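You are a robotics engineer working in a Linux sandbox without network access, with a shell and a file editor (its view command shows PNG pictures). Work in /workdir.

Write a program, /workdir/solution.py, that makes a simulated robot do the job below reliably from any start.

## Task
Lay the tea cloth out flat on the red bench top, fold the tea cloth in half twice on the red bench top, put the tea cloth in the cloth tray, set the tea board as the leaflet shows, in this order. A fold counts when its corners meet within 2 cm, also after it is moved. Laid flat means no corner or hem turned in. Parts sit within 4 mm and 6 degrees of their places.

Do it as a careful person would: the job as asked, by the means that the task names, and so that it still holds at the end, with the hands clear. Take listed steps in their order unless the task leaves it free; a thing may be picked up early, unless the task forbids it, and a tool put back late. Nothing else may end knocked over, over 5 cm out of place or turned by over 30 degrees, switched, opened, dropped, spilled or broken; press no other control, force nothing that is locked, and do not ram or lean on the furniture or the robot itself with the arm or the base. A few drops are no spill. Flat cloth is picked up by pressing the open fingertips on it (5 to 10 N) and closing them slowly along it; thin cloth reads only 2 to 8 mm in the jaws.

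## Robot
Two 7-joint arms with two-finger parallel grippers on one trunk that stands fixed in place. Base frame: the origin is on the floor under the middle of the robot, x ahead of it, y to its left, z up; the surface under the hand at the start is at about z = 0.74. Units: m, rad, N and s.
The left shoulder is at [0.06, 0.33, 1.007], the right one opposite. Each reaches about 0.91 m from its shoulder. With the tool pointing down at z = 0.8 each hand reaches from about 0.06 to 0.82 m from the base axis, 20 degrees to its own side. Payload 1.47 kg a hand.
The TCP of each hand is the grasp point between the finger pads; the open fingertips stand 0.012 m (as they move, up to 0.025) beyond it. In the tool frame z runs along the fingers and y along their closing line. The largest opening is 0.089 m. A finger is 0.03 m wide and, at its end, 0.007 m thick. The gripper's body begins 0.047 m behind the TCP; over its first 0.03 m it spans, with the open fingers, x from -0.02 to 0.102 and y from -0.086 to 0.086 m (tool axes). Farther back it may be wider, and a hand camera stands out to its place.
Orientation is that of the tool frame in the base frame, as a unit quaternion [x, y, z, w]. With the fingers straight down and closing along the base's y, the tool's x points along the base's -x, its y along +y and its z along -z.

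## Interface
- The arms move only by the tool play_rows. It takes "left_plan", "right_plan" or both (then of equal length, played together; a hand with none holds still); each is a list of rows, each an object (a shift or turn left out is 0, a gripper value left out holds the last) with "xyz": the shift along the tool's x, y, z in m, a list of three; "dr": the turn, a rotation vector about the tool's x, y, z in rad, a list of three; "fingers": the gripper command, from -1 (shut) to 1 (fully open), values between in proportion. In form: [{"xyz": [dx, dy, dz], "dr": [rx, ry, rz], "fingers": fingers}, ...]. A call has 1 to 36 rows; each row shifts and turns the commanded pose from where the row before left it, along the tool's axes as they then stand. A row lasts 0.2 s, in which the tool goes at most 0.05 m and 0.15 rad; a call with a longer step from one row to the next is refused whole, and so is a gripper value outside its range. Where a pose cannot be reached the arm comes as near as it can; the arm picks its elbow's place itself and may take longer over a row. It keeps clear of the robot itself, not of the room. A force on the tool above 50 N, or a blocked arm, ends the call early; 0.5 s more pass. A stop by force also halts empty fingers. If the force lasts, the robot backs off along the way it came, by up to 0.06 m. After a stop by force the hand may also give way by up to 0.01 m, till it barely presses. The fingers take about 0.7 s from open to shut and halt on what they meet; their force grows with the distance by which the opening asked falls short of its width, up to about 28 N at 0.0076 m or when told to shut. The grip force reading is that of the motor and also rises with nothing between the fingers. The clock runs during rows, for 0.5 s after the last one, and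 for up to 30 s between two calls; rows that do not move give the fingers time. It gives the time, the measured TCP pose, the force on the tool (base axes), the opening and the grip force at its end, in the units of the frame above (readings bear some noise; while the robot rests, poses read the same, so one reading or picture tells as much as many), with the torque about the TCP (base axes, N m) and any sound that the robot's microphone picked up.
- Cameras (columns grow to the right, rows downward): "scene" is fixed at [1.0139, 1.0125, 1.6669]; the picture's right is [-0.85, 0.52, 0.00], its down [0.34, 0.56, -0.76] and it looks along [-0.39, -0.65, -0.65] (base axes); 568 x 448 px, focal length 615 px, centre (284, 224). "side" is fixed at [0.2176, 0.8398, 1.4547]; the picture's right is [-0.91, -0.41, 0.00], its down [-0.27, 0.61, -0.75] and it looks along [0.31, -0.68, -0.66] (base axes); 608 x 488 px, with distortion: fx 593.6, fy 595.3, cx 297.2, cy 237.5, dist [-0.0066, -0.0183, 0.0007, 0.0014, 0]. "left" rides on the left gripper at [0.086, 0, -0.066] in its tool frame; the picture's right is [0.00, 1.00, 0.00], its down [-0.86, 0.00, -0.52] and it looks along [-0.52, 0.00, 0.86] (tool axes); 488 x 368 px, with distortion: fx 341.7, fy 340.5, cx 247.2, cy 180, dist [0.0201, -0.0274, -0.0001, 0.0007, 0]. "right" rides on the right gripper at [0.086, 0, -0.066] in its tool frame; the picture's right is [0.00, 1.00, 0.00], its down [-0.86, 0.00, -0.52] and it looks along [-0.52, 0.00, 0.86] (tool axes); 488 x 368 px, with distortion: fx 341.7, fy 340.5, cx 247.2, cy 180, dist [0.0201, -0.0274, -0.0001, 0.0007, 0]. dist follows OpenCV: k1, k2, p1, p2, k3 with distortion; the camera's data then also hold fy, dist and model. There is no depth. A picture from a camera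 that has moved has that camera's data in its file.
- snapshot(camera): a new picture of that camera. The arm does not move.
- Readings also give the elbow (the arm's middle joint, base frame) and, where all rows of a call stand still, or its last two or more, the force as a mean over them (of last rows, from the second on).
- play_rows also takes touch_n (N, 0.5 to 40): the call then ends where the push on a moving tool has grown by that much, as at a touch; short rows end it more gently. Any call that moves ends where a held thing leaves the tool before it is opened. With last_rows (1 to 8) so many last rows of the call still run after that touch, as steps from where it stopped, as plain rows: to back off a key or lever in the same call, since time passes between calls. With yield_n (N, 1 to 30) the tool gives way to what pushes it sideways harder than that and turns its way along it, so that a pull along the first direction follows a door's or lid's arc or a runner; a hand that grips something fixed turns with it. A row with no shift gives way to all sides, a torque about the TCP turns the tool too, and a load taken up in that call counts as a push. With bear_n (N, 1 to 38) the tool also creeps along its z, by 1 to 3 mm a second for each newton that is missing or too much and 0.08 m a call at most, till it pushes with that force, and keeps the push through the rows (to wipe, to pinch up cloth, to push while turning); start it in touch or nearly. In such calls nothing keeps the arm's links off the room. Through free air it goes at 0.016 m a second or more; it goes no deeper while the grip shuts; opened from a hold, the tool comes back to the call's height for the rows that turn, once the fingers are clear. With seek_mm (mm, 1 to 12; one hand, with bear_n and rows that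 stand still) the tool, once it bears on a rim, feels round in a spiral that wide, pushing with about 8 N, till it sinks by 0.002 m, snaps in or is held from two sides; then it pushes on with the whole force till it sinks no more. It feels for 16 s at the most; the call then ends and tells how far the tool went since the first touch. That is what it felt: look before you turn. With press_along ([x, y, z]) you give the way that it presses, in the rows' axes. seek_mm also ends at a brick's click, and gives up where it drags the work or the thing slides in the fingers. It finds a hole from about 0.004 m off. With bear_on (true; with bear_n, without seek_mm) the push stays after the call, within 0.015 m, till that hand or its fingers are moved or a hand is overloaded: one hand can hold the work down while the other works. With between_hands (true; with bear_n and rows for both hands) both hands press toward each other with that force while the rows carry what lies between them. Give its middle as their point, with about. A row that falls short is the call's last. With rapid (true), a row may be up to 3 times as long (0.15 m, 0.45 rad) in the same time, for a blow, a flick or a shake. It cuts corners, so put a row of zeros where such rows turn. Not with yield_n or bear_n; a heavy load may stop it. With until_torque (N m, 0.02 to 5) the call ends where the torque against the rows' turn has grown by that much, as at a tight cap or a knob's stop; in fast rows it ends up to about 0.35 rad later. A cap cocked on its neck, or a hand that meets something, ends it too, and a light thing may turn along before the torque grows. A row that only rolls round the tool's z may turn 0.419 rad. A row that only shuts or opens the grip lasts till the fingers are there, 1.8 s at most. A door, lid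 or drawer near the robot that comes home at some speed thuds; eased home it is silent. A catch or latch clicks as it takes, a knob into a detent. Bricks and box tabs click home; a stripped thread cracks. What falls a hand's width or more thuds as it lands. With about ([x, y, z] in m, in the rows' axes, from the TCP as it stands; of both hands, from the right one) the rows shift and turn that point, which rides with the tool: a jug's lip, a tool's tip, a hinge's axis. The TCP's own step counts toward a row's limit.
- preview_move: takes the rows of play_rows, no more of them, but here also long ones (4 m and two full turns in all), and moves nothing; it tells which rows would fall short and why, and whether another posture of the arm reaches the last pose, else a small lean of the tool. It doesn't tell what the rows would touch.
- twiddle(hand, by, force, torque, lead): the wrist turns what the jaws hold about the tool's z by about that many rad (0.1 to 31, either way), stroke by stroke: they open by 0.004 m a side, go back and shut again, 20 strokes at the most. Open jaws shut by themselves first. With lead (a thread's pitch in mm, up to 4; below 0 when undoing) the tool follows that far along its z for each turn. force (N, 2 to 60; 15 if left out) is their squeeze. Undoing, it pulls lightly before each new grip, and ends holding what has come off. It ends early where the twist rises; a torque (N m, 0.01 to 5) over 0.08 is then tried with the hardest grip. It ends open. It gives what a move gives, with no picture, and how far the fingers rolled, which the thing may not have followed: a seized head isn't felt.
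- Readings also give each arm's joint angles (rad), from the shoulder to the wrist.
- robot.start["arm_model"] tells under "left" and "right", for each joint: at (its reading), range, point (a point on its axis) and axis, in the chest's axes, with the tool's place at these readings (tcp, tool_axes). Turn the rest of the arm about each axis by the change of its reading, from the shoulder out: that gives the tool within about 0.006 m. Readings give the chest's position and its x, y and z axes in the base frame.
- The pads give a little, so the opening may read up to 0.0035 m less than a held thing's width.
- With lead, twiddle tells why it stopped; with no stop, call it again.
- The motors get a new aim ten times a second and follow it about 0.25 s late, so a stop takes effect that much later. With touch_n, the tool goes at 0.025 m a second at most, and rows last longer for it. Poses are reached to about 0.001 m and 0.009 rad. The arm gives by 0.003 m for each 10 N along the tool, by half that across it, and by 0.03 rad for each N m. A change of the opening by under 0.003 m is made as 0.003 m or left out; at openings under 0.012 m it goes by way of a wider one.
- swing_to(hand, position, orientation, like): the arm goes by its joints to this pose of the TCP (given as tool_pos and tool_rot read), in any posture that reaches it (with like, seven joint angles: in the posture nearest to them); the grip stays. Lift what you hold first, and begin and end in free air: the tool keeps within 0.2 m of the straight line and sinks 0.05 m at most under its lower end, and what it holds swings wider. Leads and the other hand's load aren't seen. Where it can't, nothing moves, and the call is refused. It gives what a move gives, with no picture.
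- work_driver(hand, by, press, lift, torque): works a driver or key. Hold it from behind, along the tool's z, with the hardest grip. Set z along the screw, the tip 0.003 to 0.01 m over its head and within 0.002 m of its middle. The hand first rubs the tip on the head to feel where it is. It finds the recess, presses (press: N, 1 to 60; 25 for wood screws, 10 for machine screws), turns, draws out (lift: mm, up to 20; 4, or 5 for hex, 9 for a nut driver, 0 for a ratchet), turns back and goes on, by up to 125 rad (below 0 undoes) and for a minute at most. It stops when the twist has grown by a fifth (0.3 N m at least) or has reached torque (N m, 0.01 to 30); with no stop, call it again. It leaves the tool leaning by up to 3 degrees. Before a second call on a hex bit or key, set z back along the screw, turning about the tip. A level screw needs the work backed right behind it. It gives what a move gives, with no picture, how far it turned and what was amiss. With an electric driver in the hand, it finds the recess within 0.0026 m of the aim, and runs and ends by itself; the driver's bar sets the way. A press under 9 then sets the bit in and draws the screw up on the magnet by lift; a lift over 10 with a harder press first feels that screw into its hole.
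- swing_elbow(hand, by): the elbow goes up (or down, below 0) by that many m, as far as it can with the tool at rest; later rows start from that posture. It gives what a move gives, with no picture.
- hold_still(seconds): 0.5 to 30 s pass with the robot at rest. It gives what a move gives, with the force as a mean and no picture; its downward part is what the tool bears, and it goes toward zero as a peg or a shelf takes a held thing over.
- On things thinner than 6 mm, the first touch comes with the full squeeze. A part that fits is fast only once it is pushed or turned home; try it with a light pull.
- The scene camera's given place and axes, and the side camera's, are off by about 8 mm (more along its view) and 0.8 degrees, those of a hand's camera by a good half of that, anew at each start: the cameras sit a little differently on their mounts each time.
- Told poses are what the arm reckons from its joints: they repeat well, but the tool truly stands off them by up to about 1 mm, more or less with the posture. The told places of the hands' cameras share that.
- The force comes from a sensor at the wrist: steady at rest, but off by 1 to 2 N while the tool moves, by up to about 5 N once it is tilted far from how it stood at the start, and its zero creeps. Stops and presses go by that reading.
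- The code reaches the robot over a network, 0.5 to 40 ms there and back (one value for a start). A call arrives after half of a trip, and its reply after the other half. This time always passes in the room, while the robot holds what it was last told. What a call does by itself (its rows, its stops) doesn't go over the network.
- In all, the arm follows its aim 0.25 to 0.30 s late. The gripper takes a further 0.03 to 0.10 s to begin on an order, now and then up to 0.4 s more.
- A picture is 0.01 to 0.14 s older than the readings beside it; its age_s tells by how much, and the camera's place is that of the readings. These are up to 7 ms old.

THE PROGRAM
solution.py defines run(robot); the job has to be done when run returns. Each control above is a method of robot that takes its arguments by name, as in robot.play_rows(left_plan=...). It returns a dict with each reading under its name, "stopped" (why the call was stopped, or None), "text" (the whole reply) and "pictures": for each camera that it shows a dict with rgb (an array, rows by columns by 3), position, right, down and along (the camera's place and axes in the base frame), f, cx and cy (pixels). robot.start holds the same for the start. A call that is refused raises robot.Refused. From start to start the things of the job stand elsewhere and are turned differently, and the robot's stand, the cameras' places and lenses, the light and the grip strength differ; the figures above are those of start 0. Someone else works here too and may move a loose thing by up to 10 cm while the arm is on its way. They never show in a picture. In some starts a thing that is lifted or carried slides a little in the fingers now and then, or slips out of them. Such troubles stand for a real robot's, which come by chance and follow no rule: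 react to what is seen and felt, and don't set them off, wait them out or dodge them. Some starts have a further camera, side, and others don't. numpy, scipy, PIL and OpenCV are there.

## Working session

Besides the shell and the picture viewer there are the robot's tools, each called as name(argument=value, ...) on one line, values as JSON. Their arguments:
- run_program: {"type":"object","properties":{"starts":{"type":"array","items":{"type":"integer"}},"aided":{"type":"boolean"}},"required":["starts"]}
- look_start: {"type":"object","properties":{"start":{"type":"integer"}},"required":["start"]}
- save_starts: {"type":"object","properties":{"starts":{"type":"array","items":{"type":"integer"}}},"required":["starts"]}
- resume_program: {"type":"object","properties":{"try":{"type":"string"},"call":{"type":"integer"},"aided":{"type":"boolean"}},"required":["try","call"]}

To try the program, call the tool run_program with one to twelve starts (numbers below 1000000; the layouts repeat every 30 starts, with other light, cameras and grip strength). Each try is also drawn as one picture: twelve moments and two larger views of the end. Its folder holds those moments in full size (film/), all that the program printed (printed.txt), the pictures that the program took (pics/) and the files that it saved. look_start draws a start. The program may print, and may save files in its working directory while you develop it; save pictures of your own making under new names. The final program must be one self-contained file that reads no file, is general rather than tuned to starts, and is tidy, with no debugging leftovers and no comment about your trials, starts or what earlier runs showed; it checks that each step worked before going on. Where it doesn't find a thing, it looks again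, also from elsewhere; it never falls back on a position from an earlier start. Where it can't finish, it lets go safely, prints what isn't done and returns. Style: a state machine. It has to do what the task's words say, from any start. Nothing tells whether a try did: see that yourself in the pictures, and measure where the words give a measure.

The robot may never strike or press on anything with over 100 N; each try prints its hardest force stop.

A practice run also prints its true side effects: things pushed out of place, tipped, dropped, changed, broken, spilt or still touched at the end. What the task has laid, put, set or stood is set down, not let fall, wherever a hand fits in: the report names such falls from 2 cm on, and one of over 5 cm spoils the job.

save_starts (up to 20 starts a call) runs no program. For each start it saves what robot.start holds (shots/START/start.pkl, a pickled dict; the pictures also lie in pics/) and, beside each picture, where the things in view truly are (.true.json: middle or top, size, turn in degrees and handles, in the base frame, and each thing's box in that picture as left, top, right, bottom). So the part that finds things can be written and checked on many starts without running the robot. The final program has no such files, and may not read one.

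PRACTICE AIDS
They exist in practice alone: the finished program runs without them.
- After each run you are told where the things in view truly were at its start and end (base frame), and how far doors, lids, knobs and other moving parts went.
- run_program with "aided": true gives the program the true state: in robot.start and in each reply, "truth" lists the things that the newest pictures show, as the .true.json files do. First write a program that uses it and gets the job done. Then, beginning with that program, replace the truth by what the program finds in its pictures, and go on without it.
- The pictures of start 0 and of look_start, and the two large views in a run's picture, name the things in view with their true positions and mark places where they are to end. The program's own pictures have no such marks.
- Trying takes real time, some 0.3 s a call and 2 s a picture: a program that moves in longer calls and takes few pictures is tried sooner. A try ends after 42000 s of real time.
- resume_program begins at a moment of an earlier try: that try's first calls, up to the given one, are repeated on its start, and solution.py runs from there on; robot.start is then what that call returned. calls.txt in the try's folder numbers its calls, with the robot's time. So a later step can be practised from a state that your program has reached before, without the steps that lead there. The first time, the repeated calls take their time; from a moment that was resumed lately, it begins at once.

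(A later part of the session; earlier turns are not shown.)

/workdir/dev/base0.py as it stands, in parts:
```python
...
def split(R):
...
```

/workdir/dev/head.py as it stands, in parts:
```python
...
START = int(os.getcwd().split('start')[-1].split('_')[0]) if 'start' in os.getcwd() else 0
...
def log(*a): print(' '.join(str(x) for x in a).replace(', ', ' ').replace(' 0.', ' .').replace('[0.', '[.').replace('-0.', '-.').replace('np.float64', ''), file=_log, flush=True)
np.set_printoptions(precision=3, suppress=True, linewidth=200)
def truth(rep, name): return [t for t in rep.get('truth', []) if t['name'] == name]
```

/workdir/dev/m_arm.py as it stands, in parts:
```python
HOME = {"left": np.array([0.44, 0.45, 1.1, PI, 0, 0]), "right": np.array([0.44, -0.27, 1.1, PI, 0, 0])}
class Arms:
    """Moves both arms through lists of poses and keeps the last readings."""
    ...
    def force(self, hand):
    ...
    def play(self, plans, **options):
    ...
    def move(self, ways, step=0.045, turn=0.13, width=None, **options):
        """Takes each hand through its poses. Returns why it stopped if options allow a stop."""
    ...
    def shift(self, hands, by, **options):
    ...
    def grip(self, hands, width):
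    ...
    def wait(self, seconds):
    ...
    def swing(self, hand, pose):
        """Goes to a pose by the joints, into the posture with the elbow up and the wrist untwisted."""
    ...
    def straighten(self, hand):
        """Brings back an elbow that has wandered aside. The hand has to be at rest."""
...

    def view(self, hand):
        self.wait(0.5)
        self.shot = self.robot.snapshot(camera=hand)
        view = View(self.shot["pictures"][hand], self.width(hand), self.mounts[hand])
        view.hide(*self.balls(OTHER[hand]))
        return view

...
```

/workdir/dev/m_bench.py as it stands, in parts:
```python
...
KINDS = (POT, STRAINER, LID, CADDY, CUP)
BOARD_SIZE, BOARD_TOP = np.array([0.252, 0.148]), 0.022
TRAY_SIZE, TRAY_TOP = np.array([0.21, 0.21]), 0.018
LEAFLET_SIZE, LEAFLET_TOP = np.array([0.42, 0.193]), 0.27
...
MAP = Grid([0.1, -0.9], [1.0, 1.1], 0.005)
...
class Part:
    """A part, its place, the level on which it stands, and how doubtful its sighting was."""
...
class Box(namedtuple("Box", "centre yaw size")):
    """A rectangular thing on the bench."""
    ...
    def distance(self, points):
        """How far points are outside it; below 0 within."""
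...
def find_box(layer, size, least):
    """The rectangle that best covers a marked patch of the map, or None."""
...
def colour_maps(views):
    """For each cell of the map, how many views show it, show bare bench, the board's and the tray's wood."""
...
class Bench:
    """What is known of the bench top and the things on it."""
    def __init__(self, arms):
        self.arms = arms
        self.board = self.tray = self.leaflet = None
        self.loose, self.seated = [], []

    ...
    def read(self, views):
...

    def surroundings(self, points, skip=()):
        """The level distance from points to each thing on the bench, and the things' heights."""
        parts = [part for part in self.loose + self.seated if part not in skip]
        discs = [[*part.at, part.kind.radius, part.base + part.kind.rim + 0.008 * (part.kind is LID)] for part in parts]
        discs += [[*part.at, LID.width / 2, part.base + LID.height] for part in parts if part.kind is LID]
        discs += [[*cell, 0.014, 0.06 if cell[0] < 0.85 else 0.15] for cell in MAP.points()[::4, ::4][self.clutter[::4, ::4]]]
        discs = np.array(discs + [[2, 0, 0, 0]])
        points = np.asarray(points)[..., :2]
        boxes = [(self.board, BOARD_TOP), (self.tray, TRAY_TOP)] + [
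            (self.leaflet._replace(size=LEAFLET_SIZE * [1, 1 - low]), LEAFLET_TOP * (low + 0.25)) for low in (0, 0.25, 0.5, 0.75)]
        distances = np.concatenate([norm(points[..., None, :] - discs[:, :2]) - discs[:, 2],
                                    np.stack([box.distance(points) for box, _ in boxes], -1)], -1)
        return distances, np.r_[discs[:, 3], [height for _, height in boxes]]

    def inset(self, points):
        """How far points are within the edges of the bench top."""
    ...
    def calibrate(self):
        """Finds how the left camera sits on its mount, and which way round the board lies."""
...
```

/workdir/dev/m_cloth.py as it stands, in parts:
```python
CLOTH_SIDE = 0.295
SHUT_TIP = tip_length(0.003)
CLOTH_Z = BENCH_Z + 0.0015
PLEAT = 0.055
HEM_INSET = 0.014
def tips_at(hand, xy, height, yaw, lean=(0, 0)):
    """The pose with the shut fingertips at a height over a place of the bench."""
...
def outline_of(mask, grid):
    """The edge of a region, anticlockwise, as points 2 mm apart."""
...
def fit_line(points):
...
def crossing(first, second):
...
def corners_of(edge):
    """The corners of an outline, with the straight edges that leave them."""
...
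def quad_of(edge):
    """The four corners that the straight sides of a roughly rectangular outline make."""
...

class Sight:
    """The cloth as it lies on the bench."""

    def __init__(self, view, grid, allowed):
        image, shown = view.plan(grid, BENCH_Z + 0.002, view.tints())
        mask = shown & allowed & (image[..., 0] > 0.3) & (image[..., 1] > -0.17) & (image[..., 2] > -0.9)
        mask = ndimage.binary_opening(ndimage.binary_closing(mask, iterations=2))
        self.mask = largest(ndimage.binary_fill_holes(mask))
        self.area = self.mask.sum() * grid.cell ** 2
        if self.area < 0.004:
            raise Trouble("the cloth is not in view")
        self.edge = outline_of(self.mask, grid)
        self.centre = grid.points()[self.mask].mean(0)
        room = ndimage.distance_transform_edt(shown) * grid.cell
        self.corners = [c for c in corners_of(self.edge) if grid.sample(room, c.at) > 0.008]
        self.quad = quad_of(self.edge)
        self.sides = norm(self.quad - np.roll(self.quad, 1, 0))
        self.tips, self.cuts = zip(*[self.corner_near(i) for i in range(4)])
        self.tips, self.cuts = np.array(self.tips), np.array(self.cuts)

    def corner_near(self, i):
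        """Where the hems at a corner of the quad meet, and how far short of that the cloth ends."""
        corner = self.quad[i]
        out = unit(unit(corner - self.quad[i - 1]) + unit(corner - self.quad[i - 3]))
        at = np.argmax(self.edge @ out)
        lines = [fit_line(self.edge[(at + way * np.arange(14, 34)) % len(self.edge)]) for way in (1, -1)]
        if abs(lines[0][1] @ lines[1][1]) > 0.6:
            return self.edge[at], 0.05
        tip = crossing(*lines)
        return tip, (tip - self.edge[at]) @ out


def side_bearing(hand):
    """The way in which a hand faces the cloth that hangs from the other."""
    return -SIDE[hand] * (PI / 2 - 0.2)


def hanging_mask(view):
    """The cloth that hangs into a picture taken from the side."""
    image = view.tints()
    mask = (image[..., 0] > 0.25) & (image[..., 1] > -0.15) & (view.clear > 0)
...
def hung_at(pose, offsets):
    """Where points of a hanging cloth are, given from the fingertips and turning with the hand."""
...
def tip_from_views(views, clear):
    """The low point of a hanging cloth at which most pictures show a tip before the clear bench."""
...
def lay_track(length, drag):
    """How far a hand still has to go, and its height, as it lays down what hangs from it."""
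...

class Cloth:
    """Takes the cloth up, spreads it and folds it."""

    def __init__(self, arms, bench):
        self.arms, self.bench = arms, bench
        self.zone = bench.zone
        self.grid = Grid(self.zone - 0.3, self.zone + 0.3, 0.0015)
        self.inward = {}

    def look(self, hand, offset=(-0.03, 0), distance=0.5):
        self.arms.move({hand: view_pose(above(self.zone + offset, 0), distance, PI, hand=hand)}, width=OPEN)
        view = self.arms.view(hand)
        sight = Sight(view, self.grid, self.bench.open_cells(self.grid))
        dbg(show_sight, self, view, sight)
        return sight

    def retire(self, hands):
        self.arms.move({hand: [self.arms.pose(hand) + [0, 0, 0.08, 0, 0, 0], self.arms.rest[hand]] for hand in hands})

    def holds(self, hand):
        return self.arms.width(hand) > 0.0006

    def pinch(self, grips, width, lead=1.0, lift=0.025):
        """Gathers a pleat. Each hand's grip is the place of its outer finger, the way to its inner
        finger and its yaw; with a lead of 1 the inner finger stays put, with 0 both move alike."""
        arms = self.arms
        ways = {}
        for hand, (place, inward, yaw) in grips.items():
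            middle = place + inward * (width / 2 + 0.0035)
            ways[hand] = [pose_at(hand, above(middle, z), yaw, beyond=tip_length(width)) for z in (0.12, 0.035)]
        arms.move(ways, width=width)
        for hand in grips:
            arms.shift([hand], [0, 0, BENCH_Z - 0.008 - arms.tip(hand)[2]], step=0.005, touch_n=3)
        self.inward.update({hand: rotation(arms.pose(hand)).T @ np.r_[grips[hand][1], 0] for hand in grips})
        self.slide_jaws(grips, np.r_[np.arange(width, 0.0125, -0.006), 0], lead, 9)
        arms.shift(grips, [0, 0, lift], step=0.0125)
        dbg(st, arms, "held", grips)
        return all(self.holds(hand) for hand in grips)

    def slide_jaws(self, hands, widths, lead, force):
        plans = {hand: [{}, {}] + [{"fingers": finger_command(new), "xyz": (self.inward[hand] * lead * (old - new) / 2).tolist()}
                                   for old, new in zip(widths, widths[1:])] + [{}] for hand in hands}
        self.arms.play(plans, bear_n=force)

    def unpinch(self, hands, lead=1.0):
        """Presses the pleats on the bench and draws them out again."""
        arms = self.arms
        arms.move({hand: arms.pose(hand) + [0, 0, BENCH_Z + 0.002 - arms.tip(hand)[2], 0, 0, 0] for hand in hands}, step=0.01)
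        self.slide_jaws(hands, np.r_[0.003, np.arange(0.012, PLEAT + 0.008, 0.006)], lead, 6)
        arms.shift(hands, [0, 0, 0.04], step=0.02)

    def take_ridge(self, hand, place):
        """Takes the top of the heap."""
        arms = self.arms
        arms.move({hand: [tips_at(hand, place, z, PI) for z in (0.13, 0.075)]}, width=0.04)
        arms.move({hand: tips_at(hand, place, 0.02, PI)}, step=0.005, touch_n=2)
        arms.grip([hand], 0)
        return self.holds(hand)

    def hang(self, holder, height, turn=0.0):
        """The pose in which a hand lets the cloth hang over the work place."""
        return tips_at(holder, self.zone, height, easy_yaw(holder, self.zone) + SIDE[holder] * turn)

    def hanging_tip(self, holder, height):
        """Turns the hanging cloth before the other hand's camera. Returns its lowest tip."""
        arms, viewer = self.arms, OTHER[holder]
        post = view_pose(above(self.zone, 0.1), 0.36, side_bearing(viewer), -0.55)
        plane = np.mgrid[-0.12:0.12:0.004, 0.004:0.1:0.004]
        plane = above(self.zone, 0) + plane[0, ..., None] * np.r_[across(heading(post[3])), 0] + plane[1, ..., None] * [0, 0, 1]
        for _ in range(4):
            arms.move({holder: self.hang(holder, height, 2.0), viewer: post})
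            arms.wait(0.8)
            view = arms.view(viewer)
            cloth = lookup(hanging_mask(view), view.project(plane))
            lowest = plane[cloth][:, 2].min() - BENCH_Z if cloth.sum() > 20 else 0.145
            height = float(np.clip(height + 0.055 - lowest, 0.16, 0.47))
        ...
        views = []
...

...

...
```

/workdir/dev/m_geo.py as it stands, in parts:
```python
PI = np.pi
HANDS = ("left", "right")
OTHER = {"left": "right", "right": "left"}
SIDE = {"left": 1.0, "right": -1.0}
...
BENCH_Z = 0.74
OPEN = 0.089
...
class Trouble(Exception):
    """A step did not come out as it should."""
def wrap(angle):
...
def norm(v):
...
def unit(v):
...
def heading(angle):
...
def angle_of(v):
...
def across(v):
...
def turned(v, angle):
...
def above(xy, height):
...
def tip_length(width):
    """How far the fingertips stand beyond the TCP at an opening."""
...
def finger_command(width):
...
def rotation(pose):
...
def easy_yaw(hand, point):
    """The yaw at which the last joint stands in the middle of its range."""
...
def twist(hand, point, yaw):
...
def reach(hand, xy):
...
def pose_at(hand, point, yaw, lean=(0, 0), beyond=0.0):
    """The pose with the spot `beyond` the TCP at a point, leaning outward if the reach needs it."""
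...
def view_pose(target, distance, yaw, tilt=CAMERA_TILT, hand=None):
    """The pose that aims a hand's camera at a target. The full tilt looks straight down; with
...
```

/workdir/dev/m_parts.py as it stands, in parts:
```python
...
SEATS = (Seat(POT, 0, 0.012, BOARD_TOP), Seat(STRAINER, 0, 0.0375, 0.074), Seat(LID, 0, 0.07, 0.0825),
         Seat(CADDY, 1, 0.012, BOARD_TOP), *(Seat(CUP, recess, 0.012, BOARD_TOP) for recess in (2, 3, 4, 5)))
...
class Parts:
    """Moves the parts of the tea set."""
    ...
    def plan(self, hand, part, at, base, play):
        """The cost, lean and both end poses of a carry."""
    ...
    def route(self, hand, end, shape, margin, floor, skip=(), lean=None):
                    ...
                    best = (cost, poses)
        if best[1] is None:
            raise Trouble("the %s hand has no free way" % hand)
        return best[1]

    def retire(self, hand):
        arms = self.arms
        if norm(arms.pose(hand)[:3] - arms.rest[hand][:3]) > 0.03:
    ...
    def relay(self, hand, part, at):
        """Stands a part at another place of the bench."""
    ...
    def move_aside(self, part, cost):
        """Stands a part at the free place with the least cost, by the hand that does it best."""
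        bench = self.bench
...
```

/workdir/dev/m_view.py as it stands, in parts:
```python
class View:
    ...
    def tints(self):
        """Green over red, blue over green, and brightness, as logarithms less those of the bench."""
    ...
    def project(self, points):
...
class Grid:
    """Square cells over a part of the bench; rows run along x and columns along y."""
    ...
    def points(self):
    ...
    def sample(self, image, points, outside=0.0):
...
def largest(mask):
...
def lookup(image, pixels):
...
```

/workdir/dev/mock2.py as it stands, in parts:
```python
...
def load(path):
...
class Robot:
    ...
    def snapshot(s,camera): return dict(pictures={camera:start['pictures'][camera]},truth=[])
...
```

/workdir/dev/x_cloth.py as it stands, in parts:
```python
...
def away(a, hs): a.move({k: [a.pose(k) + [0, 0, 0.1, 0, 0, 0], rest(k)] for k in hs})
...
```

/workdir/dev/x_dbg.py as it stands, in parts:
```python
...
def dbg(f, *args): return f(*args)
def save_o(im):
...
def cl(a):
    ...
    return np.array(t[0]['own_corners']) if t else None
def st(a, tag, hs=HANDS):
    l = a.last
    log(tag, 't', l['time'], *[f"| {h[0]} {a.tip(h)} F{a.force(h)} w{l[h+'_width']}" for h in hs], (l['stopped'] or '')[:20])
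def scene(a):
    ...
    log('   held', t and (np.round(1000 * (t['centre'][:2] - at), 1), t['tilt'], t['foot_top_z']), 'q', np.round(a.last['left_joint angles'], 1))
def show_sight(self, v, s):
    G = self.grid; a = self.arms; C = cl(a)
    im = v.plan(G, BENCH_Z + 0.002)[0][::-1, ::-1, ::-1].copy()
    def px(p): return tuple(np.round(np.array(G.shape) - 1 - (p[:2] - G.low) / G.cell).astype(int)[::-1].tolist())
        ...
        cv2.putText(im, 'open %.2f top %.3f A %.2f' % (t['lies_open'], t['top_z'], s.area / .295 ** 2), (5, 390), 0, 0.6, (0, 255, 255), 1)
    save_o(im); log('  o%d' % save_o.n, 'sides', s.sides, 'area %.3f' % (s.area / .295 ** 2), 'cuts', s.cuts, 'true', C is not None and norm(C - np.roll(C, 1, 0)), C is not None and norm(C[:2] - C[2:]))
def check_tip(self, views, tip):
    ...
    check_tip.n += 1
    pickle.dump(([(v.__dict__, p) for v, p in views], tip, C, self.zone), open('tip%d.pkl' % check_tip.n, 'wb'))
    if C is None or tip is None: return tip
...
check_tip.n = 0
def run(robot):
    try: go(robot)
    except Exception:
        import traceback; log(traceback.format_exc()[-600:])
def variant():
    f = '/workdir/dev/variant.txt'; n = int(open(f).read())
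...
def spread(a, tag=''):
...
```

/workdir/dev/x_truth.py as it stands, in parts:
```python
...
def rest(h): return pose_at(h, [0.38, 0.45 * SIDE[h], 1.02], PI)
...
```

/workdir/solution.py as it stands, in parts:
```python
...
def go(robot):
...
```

```bash
cd /workdir && for p in 016 017 018 071 073 074; do for d in runs/${p}_*; do echo $d $(stat -c %W $d) $(( $(stat -c %Y $d/calls.txt) - $(stat -c %W $d) )) $(tail -1 $d/calls.txt | cut -c1-60); done; done; cat dev/lay.py; cat dev/mock.py; cat dev/names.py; cat dev/ld.py
```

```text
runs/016_start14 1798780153 -1798780153 40 75.8 s snapshot
runs/016_start18 1798780153 -1798780153 30 58.6 s snapshot
runs/016_start2 1798780153 -1798780153 49 92.8 s snapshot
runs/016_start20 1798780171 -1798780171 46 88.5 s snapshot
runs/016_start3 1798780152 -1798780152 44 89.2 s snapshot
runs/016_start54 1798780171 -1798780171 31 57.5 s snapshot
runs/016_start58 1798780153 -1798780153 46 86.4 s snapshot
runs/016_start8 1798780153 -1798780153 31 55.3 s snapshot
runs/017_start14 1798780655 -1798780655 189 353.8 s play_rows
runs/017_start18 1798780654 -1798780654 172 367.6 s play_rows
runs/017_start3 1798780655 -1798780655 196 378.4 s play_rows
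runs/017_start54 1798780655 -1798780655 152 312.2 s play_rows
runs/017_start58 1798780654 -1798780654 117 172.8 s snapshot
runs/017_start8 1798780654 -1798780654 148 292.1 s play_rows
runs/018_start54 1798786584 -1798786584 180 361.1 s snapshot
runs/071_start107 1798815221 -1798815221 59 76.3 s play_rows
runs/071_start120 1798815222 -1798815222 62 75.2 s snapshot
runs/071_start121 1798815179 -1798815179 45 57.9 s play_rows
runs/071_start123 1798815176 -1798815176 66 83.0 s snapshot
runs/071_start125 1798815172 -1798815172 67 82.7 s snapshot
runs/071_start131 1798815179 -1798815179 68 84.7 s snapshot
runs/071_start135 1798815222 -1798815222 66 80.0 s play_rows
runs/071_start138 1798815179 -1798815179 62 69.2 s snapshot
runs/071_start139 1798815222 -1798815222 15 19.8 s play_rows
runs/071_start146 1798815177 -1798815177 62 70.8 s snapshot
runs/071_start147 1798815222 -1798815222 45 56.7 s play_rows
runs/071_start149 1798815217 -1798815217 63 76.6 s snapshot
runs/073_start107 1798817917 -1798817917 228 411.6 s snapshot
runs/073_start123 1798817917 -1798817917 200 379.7 s snapshot
runs/073_start124 1798817915 -1798817915 243 445.0 s snapshot
runs/073_start130 1798817916 -1798817916 204 383.9 s snapshot
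runs/073_start135 1798817915 -1798817915 133 218.1 s snapshot
runs/073_start149 1798817914 -1798817914 252 466.6 s snapshot
runs/074_start123 1798819260 -1798819260 407 783.6 s snapshot
runs/074_start135 1798819239 -1798819239 215 417.2 s snapshot
runs/074_start153 1798819261 -1798819261 231 446.1 s snapshot
runs/074_start154 1798819239 -1798819239 350 661.2 s snapshot
runs/074_start160 1798819238 -1798819238 230 481.2 s snapshot
runs/074_start167 1798819237 -1798819237 328 608.6 s snapshot
runs/074_start172 1798819240 -1798819240 277 497.9 s snapshot
runs/074_start176 1798819239 -1798819239 300 531.6 s snapshot
import json,glob,numpy as np,cv2,sys
sys.path.insert(0,'dev')
from mont import mont
def things(s):
    T=[]
    for f in sorted(glob.glob(f'shots/{s}/pics/*.true.json')):
        for t in json.load(open(f))['things']:
            k=t.get('centre',t.get('top'))
            if not any(u['name']==t['name'] and u.get('centre',u.get('top'))==k for u in T): T.append(t)
    return T
if __name__=='__main__':
    ims=[]
    S=250
    def px(p): return (int((0.95-p[1])*S),int((1.2-p[0])*S))
    for s in range(30):
        im=np.full((290,440,3),30,np.uint8)
        for t in sorted(things(s),key=lambda t:t['name']!='red bench top'):
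            c=t.get('centre',t.get('top'))
            if t['name']=='tea cloth':
                cv2.fillPoly(im,[np.array([px(p) for p in t['corners']])],(220,220,220)); continue
            if t['name']=='tray': continue
            a=np.radians(t['yaw']);u=np.array([np.cos(a),np.sin(a)]);v=np.array([-u[1],u[0]])
            col={'red bench top':(50,50,110),'tea board':(80,190,220),'cloth tray':(40,90,140),'leaf caddy':(0,120,255),'tasting cup':(100,220,100),'brewing pot':(0,130,0),'tea strainer':(200,200,200),'pot lid':(220,220,0)}.get(t['name'],(255,120,255))
            if t['size'][0]<.07: cv2.circle(im,px(c),int(t['size'][0]/2*S),col,-1)
            else: cv2.fillPoly(im,[np.array([px(np.array(c[:2])+u*i*t['size'][0]/2+v*j*t['size'][1]/2) for i,j in((1,1),(1,-1),(-1,-1),(-1,1))])],col)
        for y in(.33,-.33): cv2.circle(im,px((.06,y)),int(.72*S),(120,120,120),1)
        ims.append(im)
    mont(ims,'view/a.png',5,0.9)
    print(set(t['name'] for s in range(30) for t in things(s)))
"""kinematic mock: only catches exceptions and refused rows"""
import sys,pickle,os; sys.path.insert(0,'/workdir'); sys.path.insert(0,'/workdir/dev')
os.makedirs('/tmp/mock',exist_ok=True)
import numpy as np,cv2
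from lay import things
n=int(sys.argv[1]) if len(sys.argv)>1 else 8
T=things(n%30); start=pickle.load(open(f'shots/{n%30}/start.pkl','rb')); os.chdir('/tmp/mock')
import solution as S
from scipy.spatial.transform import Rotation as Rot
class Robot:
    class Refused(Exception): pass
    def __init__(s): s.start=dict(start,truth=T); s.r=dict(s.start); s.hangs=0; s.n=0; s.gap=9
    def rep(s,**k): s.n+=1; return dict(s.r,stopped=None,text='',**k)
    def play_rows(s,left_plan=None,right_plan=None,**o):
        assert not(left_plan and right_plan) or len(left_plan)==len(right_plan)
        for i in range(len(left_plan or right_plan)):
            assert i<36
            for h,P in(('left',left_plan),('right',right_plan)):
                if not P: continue
                r=P[i]; R=Rot.from_quat(s.r[h+'_tool_rot']); assert S.norm(r.get('xyz',[0]))<=.0501 and S.norm(r.get('dr',[0]))<=.1501,r
                p=np.array(s.r[h+'_tool_pos'])+R.apply(r.get('xyz',[0,0,0])); p[2]=max(p[2],.755); s.r[h+'_tool_pos']=p
                s.r[h+'_tool_rot']=(R*Rot.from_rotvec(r.get('dr',[0,0,0]))).as_quat()
                if 'fingers' in r: s.r[h+'_width']=max((r['fingers']+1)/2*.089,.003)
            a=S.Arms(s); a.last=s.r; g=S.hand_gap(a.pose('left'),a.pose('right'))
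            if g<0.0 and g<s.gap: print('GAP',round(g,3),a.pose('left'),a.pose('right')); s.gap=g
        s.r['time']+=.2*(i+1)+.5
        return s.rep()
    def swing_to(s,hand,position,orientation,like=None): s.r[hand+'_tool_pos']=position; s.r[hand+'_tool_rot']=orientation; return s.rep()
    def hold_still(s,seconds): return s.rep()
    def snapshot(s,camera):
        if camera=='scene': return dict(truth=[])
        R=Rot.from_quat(s.r[camera+'_tool_rot']).as_matrix(); A=R@S.CAMERA_AXES; o=S.OTHER[camera]
        pic=dict(start['pictures'][camera],right=A[:,0],down=A[:,1],along=A[:,2],position=s.r[camera+'_tool_pos']+R@S.CAMERA_AT)
        im=np.zeros((368,488,3),np.uint8)+np.uint8([130,60,55]); v=S.View(dict(pic,rgb=im),.089); p=np.array(s.r[o+'_tool_pos'])
        hung=p[2]>.88 and s.r[o+'_width']<.01
        if hung:
            s.hangs+=1; L=.25 if s.hangs<9 else .41; Ro=Rot.from_quat(s.r[o+'_tool_rot']).as_matrix()
            P=p+np.array([[0,0,0],[.02,.01,L],[.05,0,L-.06],[-.05,0,L-.06],[0,.05,L-.06],[0,-.05,L-.06]])@Ro.T; C=P[1:5]
        else: P=C=np.array([[.49+.1475*i,.1475*j,.742] for i,j in((1,1),(1,-1),(-1,-1),(-1,1))])+[0,0,0]
        cv2.fillConvexPoly(im,cv2.convexHull(v.project(P).astype(np.int32)),(210,180,150))
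        if not hung:
            for i in range(10):
                for j in range(10): cv2.fillConvexPoly(im,(v.project(np.array([[.49+.03*(i-4.5)+x,.03*(j-4.5)+y,.7415] for x,y in((.005,.005),(.005,-.005),(-.005,-.005),(-.005,.005))]))*16).astype(np.int32),(50,55,85),cv2.LINE_AA,4)
        s.k=getattr(s,'k',0)+(not hung)
        return dict(pictures={camera:dict(pic,rgb=im)},truth=[t for t in T if t['name']!='tea cloth']+[dict(name='tea cloth',centre=[.5,0,.75],own_corners=C,lies_open=1. if s.k>4 else .5,top_z=.742)])
S.START=n
r=Robot(); S.run(r); print('calls',r.n,'time',r.r['time'])
import ast,sys,builtins
src=open('/workdir/solution.py').read(); t=ast.parse(src)
defs=set(dir(builtins))
for n in ast.walk(t):
    if isinstance(n,(ast.FunctionDef,ast.ClassDef)): defs.add(n.name)
    if isinstance(n,ast.Name) and isinstance(n.ctx,ast.Store): defs.add(n.id)
    if isinstance(n,ast.arg): defs.add(n.arg)
    if isinstance(n,(ast.Import,ast.ImportFrom)): defs|={(a.asname or a.name).split('.')[0] for a in n.names}
    if isinstance(n,ast.ExceptHandler) and n.name: defs.add(n.name)
u={(n.id) for n in ast.walk(t) if isinstance(n,ast.Name) and n.id not in defs}
if u: print('undefined',u)
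import pickle,cv2,numpy as np,sys,glob
sys.path.insert(0,'/workdir/dev'); from mont import mont
def load(path):
    D,T=pickle.load(open(path,'rb')); out=[]
    for tag,h,d,p,tr in D:
        v=View.__new__(View); v.__dict__.update(d); v.tag,v.hand,v.pose,v.truth=tag,h,p,tr; out.append(v)
    return out,T
```

```bash
cd /workdir && cat dev/mock2.py; sed -E 's/([0-9]\.[0-9]{3})[0-9]+/\1/g' runs/057_*/log.txt | head -40 | cut -c1-200; ls runs | tail -40 | tr '\n' ' '
```

```text
"""kinematic mock with real survey data: catches exceptions in the parts code"""
import sys,pickle,os,time; sys.path.insert(0,'/workdir'); sys.path.insert(0,'/workdir/dev')
os.makedirs('/tmp/mock',exist_ok=True)
import numpy as np,cv2
start=pickle.load(open('/workdir/shots/0/start.pkl','rb')); os.chdir('/tmp/mock')
import solution as S
from scipy.spatial.transform import Rotation as Rot
def load(path):
    D,T=pickle.load(open(path,'rb')); out=[]
    for tag,h,d,p,tr in D:
        v=S.View.__new__(S.View); v.__dict__.update(d); v.tag=tag; out.append(v)
    return out,T
class Robot:
    class Refused(Exception): pass
    def __init__(s): s.start=dict(start); s.r=dict(s.start); s.n=0; s.gap=9; s.w=.044
    def rep(s,**k): s.n+=1; return dict(s.r,stopped=None,text='',**k)
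    def play_rows(s,left_plan=None,right_plan=None,**o):
        for i in range(len(left_plan or right_plan)):
            assert i<36
            for h,P in(('left',left_plan),('right',right_plan)):
                if not P: continue
                r=P[i]; R=Rot.from_quat(s.r[h+'_tool_rot']); assert S.norm(r.get('xyz',[0]))<=.0501 and S.norm(r.get('dr',[0]))<=.1501,r
                s.r[h+'_tool_pos']=np.array(s.r[h+'_tool_pos'])+R.apply(r.get('xyz',[0,0,0]))
                s.r[h+'_tool_rot']=(R*Rot.from_rotvec(r.get('dr',[0,0,0]))).as_quat()
                if 'fingers' in r:
                    w=(r['fingers']+1)/2*.089; s.r[h+'_width']=w if w>0 else s.r[h+'_width']-.021
            a=S.Arms(s); a.last=s.r; g=S.hand_gap(a.pose('left'),a.pose('right'))
            if g<0.02 and g<s.gap: print('GAP',round(g,3),a.pose('left'),a.pose('right')); s.gap=g
        s.r['time']+=.2*(i+1)+.5
        return s.rep()
    def swing_to(s,hand,position,orientation,like=None): s.r[hand+'_tool_pos']=position; s.r[hand+'_tool_rot']=orientation; return s.rep()
    def hold_still(s,seconds): return s.rep()
    def snapshot(s,camera): return dict(pictures={camera:start['pictures'][camera]},truth=[])
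for n in sys.argv[1:]:
    V,T=load(f'/workdir/runs/071_start{n}/data.pkl'); t0=time.time()
    read=S.Bench.read; outline=S.Bench.outline; sv=[v for v in V if v.tag=='survey']
    S.Bench.read=lambda b,views: read(b,sv); S.Bench.outline=lambda b,views: outline(b,sv)
    def cal(b):
        B=[v for v in V if v.tag=='board']; Robot.b=b
        if B: b.board=max((b.board,b.board._replace(yaw=S.wrap(b.board.yaw+S.PI))),key=lambda x:S.recess_darkness(B[0],x).sum())
    S.Bench.calibrate=cal; S.Bench.refit_board=lambda b:None
    fp=S.find_parts; S.find_parts=lambda v,base=0: fp(v,base) if hasattr(v,'tag') else [S.Part(p.kind,p.at) for p in Robot.b.loose]
    S.held_error=lambda *a:None
    r=Robot(); S.run(r); print(n,'calls',r.n,'time',r.r['time'],'cpu',time.time()-t0)
    S.Bench.read=read; S.Bench.outline=outline; S.find_parts=fp
variant 2
gap .004863086076417791
ridge max2d 299 max3d 299 [[1 -146 9] [2 -150 1] [-2 146 1] [-2 149 3]] top .812
width .0024
raised max2d 295 max3d 295 [[-17 -143 9] [-15 -147 1] [14 145 1] [17 146 2]] top .851
[[.392 .19 .741] [.395 .191 .742]]
gap .05739772702566009
width .0015
shut max2d 294 max3d 294 [[-18 -143 9] [-16 -147 1] [16 144 1] [18 145 2]] top .851
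[[.395 .19 .741] [.397 .191 .742]]
free max2d 292 max3d 292 [[-7 -143 9] [-6 -147 1] [5 144 1] [7 146 2]] top .774
end max2d 142 max3d 142 [[10 -44 9] [11 -49 1] [-39 84 1] [19 9 11]] top .766
058_start54 059_start54 060_start54 061_start54 062_start54 063_start54 064_start54 065_start54 066_start54 067_start54 068_start54 069_start54 070_start54 071_start107 071_start120 071_start121 071_start123 071_start125 071_start131 071_start135 071_start138 071_start139 071_start146 071_start147 071_start149 072_start149 073_start107 073_start123 073_start124 073_start130 073_start135 073_start149 074_start123 074_start135 074_start153 074_start154 074_start160 074_start167 074_start172 074_start176 
```

```bash
cd /workdir && python3 dev/lay.py
```

```text
{'tasting cup', 'red bench top', 'tea strainer', 'tea cloth', 'tea board', 'pot lid', 'tray', 'leaflet', 'brewing pot', 'cloth tray', 'leaf caddy'}
```

View /workdir/view/a.png

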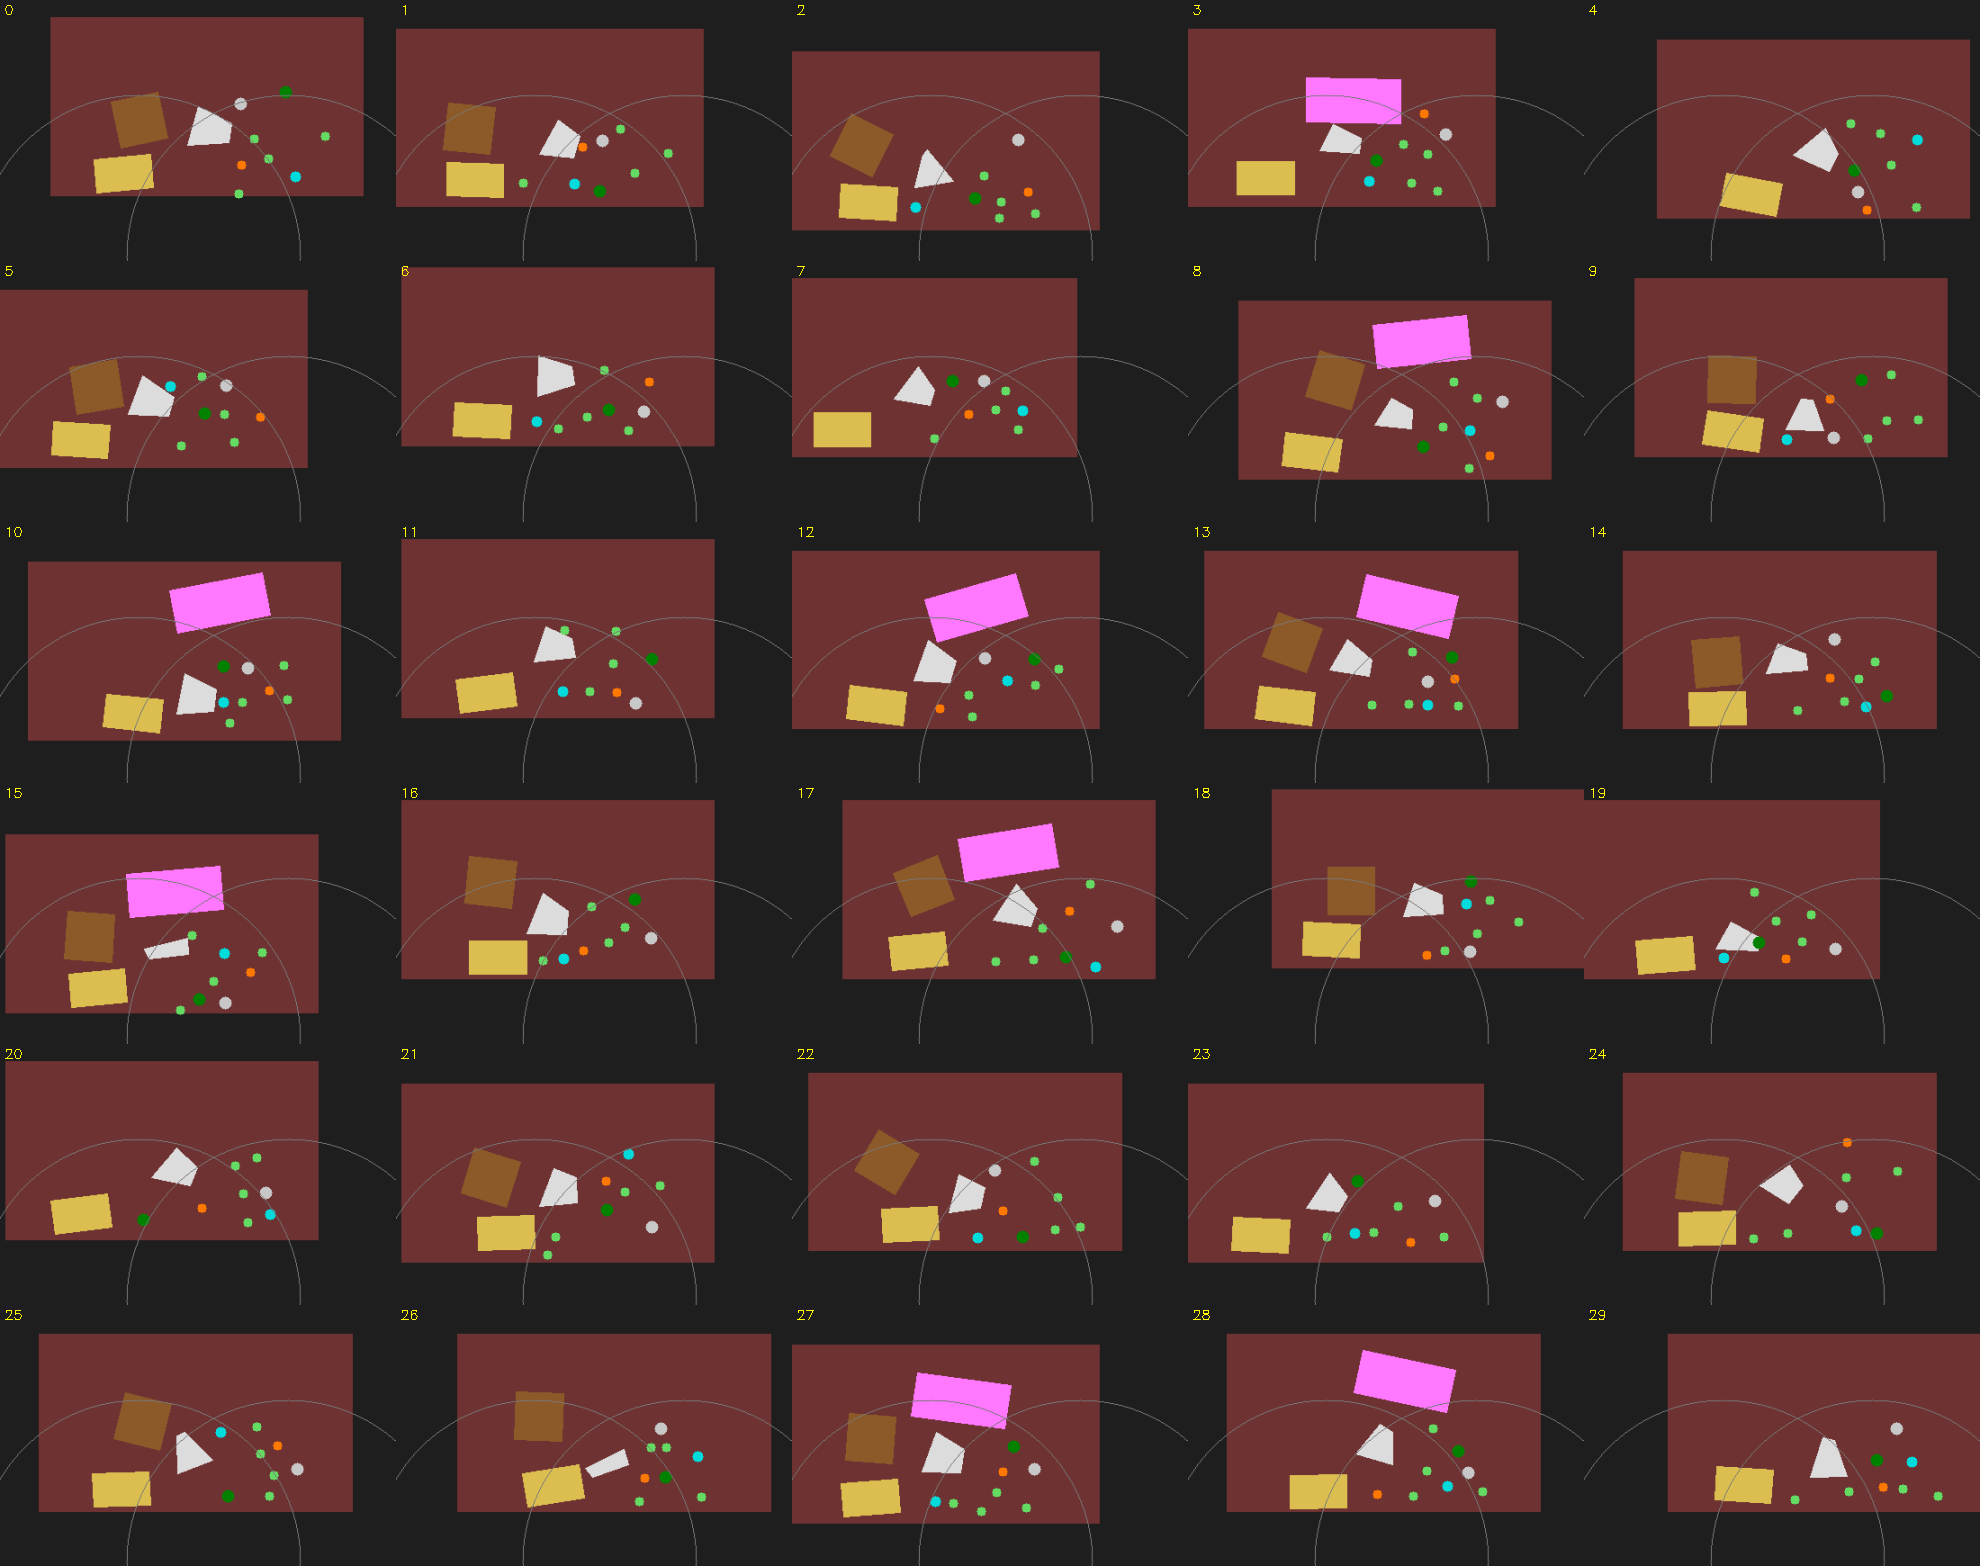

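```bash
cd /workdir && cp dev/m_cloth.py dev/old_cloth.py && python3 - <<'P'
import re
s=open('dev/m_cloth.py').read()
head=s[:s.index('class Sight:')]
mid=s[s.index('def side_bearing'):s.index('class Cloth:')]
sight='''class Sight:
    """The cloth as it lies in a picture."""

    def __init__(self, view, grid, allowed, level):
        image, shown = view.plan(grid, BENCH_Z + level, view.tints())
        mask = shown & allowed & (image[..., 0] > 0.3) & (image[..., 1] > -0.17) & (image[..., 2] > -0.9)
        mask = ndimage.binary_opening(ndimage.binary_closing(mask, iterations=2))
        mask = largest(ndimage.binary_fill_holes(mask))
        self.area = mask.sum() * grid.cell ** 2
        if self.area < 0.004:
            raise Trouble("the cloth is not in view")
        self.edge = outline_of(mask, grid)
        self.centre = grid.points()[mask].mean(0)
        depth = ndimage.distance_transform_edt(mask)
        self.core = grid.points()[depth > 0.8 * depth.max()]
        room = ndimage.distance_transform_edt(shown & allowed) * grid.cell
        self.corners = [c for c in corners_of(self.edge) if grid.sample(room, c.at) > 0.004]
        self.quad = quad_of(self.edge)
        self.sides = norm(self.quad - np.roll(self.quad, 1, 0))
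        self.middles = (self.quad + np.roll(self.quad, 1, 0)) / 2
        self.tips, self.cuts = map(np.array, zip(*[self.corner_near(i) for i in range(4)]))

    def corner_near(self, i):
        """Where the hems at a corner of the quad meet, and how far short of that the cloth ends."""
        corner = self.quad[i]
        out = unit(unit(corner - self.quad[i - 1]) + unit(corner - self.quad[i - 3]))
        at = np.argmax(self.edge @ out)
        lines = [fit_line(self.edge[(at + way * np.arange(14, 34)) % len(self.edge)]) for way in (1, -1)]
        if abs(lines[0][1] @ lines[1][1]) > 0.6:
            return self.edge[at], 0.05
        tip = crossing(*lines)
        return tip, (tip - self.edge[at]) @ out

    def dent(self):
        """How far the outline falls back from the quad, away from its corners."""
        inward = np.array([(self.edge - p) @ across(unit(q - p)) for p, q in zip(self.quad, np.roll(self.quad, -1, 0))])
        return abs(inward).min(0)[norm(self.edge[:, None] - self.quad).min(1) > 0.02].max()

    def open_share(self):
        return self.area / CLOTH_SIDE ** 2

    def is_flat(self):
        return self.open_share() > 0.975 and self.sides.min() > 0.288 and self.cuts.max() < 0.0095 and self.dent() < 0.007

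    def is_stack(self):
        return 0.12 < self.sides.min() and self.sides.max() < 0.175 and self.dent() < 0.02

    def best_hem(self):
        """The two corners that most likely end a whole hem, or None."""
        best = (-np.inf, None)
        for i, p in enumerate(self.corners):
            for q in self.corners[:i]:
                length, way = norm(q.at - p.at), unit(q.at - p.at)
                if 0.24 < length < 0.315 and min(max(h.way @ way for h in p.hems), max(-h.way @ way for h in q.hems)) > 0.9:
                    score = sum(min(h.length, 0.15) for h in p.hems + q.hems) - 0.5 * (p.skew + q.skew) - 8 * max(0.288 - length, 0)
                    best = max(best, (score, (p.at, q.at)), key=lambda option: option[0])
        return best[1]


'''
cloth='''class Cloth:
    """Looks at the cloth, pinches it and lets it go."""

    def __init__(self, arms, bench):
        self.arms, self.bench = arms, bench
        self.inward = {}

    def look(self, hand, at, distance=0.5, level=0.002, within=None):
        grid = Grid(at - 0.3, at + 0.3, 0.0015)
        self.arms.move({hand: view_pose(above(at - [0.06 * distance, 0], 0), distance, PI, hand=hand)}, width=OPEN)
        view = self.arms.view(hand)
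        sight = Sight(view, grid, within.distance(grid.points()) < 0.04 if within else self.bench.open_cells(grid), level)
        dbg(show_sight, self, view, sight, grid)
        return sight

    def retire(self, hands):
        self.arms.move({hand: [self.arms.pose(hand) + [0, 0, 0.08, 0, 0, 0], self.arms.rest[hand]] for hand in hands})

    def holds(self, hand):
        return 0.0006 < self.arms.width(hand) < 0.012

    def let_go(self):
        """Lays down whatever hangs from the hands, and takes them away."""
        arms, zone = self.arms, self.bench.zone
        holders = [hand for hand in HANDS if self.holds(hand) and arms.tip(hand)[2] > BENCH_Z + 0.04]
        for hand in HANDS:
            if hand not in holders:
                arms.grip([hand], 0.05)
                arms.move({hand: arms.pose(hand) + [0, 0, 0.06, 0, 0, 0]}, step=0.02, rapid=False)
                arms.move({hand: arms.rest[hand]}, rapid=False)
        if holders:
            arms.move({hand: [tips_at(hand, zone + [far, SIDE[hand] * 0.1], high, arms.pose(hand)[3])
                              for far, high in ((0.05, 0.3), (0.02, 0.15), (-0.1, 0.03))] for hand in holders}, step=0.03, rapid=False)
            arms.grip(holders, 0.05)
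            arms.shift(holders, [0, 0, 0.05], step=0.02, rapid=False)
            self.retire(holders)

    def grip_yaw(self, hand, place, way, turn=0.0):
        """The yaw for jaws that close along a way and are to be turned afterwards."""
        def cost(yaw):
            strain = max(abs(twist(hand, place, yaw)), abs(twist(hand, place, yaw) + turn), 2.2)
            return strain + max(heading(yaw + turn)[1] * SIDE[hand], 0) + 0.05 * np.cos(yaw + turn)
        return min((angle_of(way) + PI / 2, angle_of(way) - PI / 2), key=cost)

    def pinch(self, grips, width, lead=1.0, lift=0.025):
        """Gathers a pleat. Each hand's grip is the place of its outer finger, the way to its inner
        finger and its yaw; with a lead of 1 the inner finger stays put, with 0 both move alike."""
        arms = self.arms
        ways = {}
        for hand, (place, inward, yaw) in grips.items():
            middle = place + inward * (width / 2 + 0.0035)
            ways[hand] = [pose_at(hand, above(middle, z), yaw, beyond=tip_length(width)) for z in (0.12, 0.035)]
        arms.move(ways, width=width)
        for hand in grips:
            arms.shift([hand], [0, 0, BENCH_Z - 0.008 - arms.tip(hand)[2]], step=0.005, touch_n=3)
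        self.inward.update({hand: rotation(arms.pose(hand)).T @ np.r_[grips[hand][1], 0] for hand in grips})
        self.slide_jaws(grips, np.r_[np.arange(width, 0.0125, -0.006), 0], lead, 9)
        arms.shift(grips, [0, 0, lift], step=0.0125)
        dbg(st, arms, "held", grips)
        if not all(self.holds(hand) for hand in grips):
            raise Trouble("the pinch holds no cloth")

    def slide_jaws(self, hands, widths, lead, force):
        plans = {hand: [{}, {}] + [{"fingers": finger_command(new), "xyz": (self.inward[hand] * lead * (old - new) / 2).tolist()}
                                   for old, new in zip(widths, widths[1:])] + [{}] for hand in hands}
        self.arms.play(plans, bear_n=force)

    def unpinch(self, hands, width=PLEAT, lead=1.0, floor=0.002):
        """Presses the pleats down and draws them out again."""
        arms = self.arms
        arms.move({hand: arms.pose(hand) + [0, 0, BENCH_Z + floor - arms.tip(hand)[2], 0, 0, 0] for hand in hands}, step=0.01)
        self.slide_jaws(hands, np.r_[0.003, np.arange(0.012, width + 0.008, 0.006)], lead, 6)
        arms.shift(hands, [0, 0, 0.04], step=0.02, rapid=False)

    def slip_off(self, hand, width, *then):
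        """Opens a hand a little and draws it back along its fingers."""
        arms = self.arms
        arms.grip([hand], width)
        pose = arms.pose(hand)
        arms.move({hand: [pose - np.r_[0.033 * rotation(pose)[:, 2], 0, 0, 0], *then]}, step=0.02)


class Spreader(Cloth):
    """Gets the cloth to lie flat."""

    def take_up(self, sight, turn):
        """Takes the cloth by the top of a heap, or else by a pleat, and lifts it. Returns the hand."""
        arms = self.arms
        place = sight.core[np.argmax(sight.core @ heading(turn))]
        hand = "left" if reach("left", place) < max(reach("right", place), 0.62) else "right"
        arms.move({OTHER[hand]: arms.rest[OTHER[hand]]})
        if sight.open_share() < 0.6:
            arms.move({hand: [tips_at(hand, place, z, PI) for z in (0.13, 0.075)]}, width=0.04)
            arms.move({hand: tips_at(hand, place, 0.02, PI)}, step=0.005, touch_n=2)
            arms.grip([hand], 0)
            dbg(st, arms, "ridge", [hand])
        if not self.holds(hand):
            self.pinch({hand: (place - [0, 0.03], heading(PI / 2), PI)}, 0.06, 0)
        arms.move({hand: tips_at(hand, place, 0.38, PI)}, step=0.03)
        return hand

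    def set_heap(self, hand, place):
        self.arms.move({hand: [tips_at(hand, place, z, PI) for z in (0.38, 0.04)]}, step=0.03)
        self.arms.grip([hand], 0.05)
        self.arms.shift([hand], [0, 0, 0.05], step=0.02, rapid=False)
        self.retire([hand])

    def hang(self, holder, height, turn=0.0):
        """The pose in which a hand lets the cloth hang over the work place."""
        return tips_at(holder, self.bench.zone, height, easy_yaw(holder, self.bench.zone) + SIDE[holder] * turn)

    def hanging_tip(self, holder, height):
        """Turns the hanging cloth before the other hand's camera. Returns its lowest tip."""
        arms, viewer, zone = self.arms, OTHER[holder], self.bench.zone
        post = view_pose(above(zone, 0.1), 0.36, side_bearing(viewer), -0.55)
        plane = np.mgrid[-0.12:0.12:0.004, 0.004:0.1:0.004]
        plane = above(zone, 0) + plane[0, ..., None] * np.r_[across(heading(post[3])), 0] + plane[1, ..., None] * [0, 0, 1]
        for _ in range(5):
            arms.move({holder: self.hang(holder, height, 2.0), viewer: post})
            view = arms.view(viewer, 0.8)
            cloth = lookup(hanging_mask(view), view.project(plane))
            lowest = plane[cloth][:, 2].min() - BENCH_Z if cloth.sum() > 20 else 0.145
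            height = float(np.clip(height + 0.055 - lowest, 0.16, 0.47))
            if 0.006 < lowest < 0.1:
                break
        views = []
        for turn in np.linspace(2.0, -1.0, 6):
            arms.move({holder: self.hang(holder, height, turn)})
            views.append((arms.view(viewer, 0.6), arms.pose(holder)))
        tip = tip_from_views(views, lambda points: abs(points[:, :2] - zone).max(1) < 0.22)
        dbg(check_tip, self, views, tip)
        if tip is None:
            raise Trouble("no tip of the hanging cloth shows")
        return tip

    def take_tip(self, holder, tip):
        """The free hand takes a hanging tip from the side, and the holder lets go. Returns who holds."""
        arms, taker = self.arms, OTHER[holder]
        length = -tip[2]
        way = heading(side_bearing(taker))
        ahead = np.r_[way, 0]
        pose = min((self.hang(holder, length + 0.13, turn) for turn in np.linspace(-1.0, 2.2, 17)),
                   key=lambda pose: hung_at(pose, tip) @ ahead + 0.005 * heading(pose[3])[1] * SIDE[holder])
        aim = hung_at(pose, tip) + [0, 0, 0.012]

        def sideways(point):
            return pose_at(taker, point, angle_of(way), way * (PI / 2 - 0.3), beyond=0.008)

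        arms.move({holder: pose, taker: sideways(aim - 0.15 * ahead + [0, 0, 0.04])})
        arms.move({taker: sideways(aim - 0.06 * ahead)}, width=0.075)
        arms.move({taker: sideways(aim)}, step=0.02)
        arms.grip([taker], 0)
        dbg(st, arms, "air")
        if not self.holds(taker):
            arms.shift([taker], -0.15 * ahead + [0, 0, 0.04], width=OPEN)
            return holder
        span = max(0.75 * length, 0.1)
        arms.move({hand: tips_at(hand, self.bench.zone + [0, SIDE[hand] * span / 2], 0.4, -SIDE[hand] * PI / 2, [0, -SIDE[hand] * 0.45])
                   for hand in HANDS}, step=0.03)
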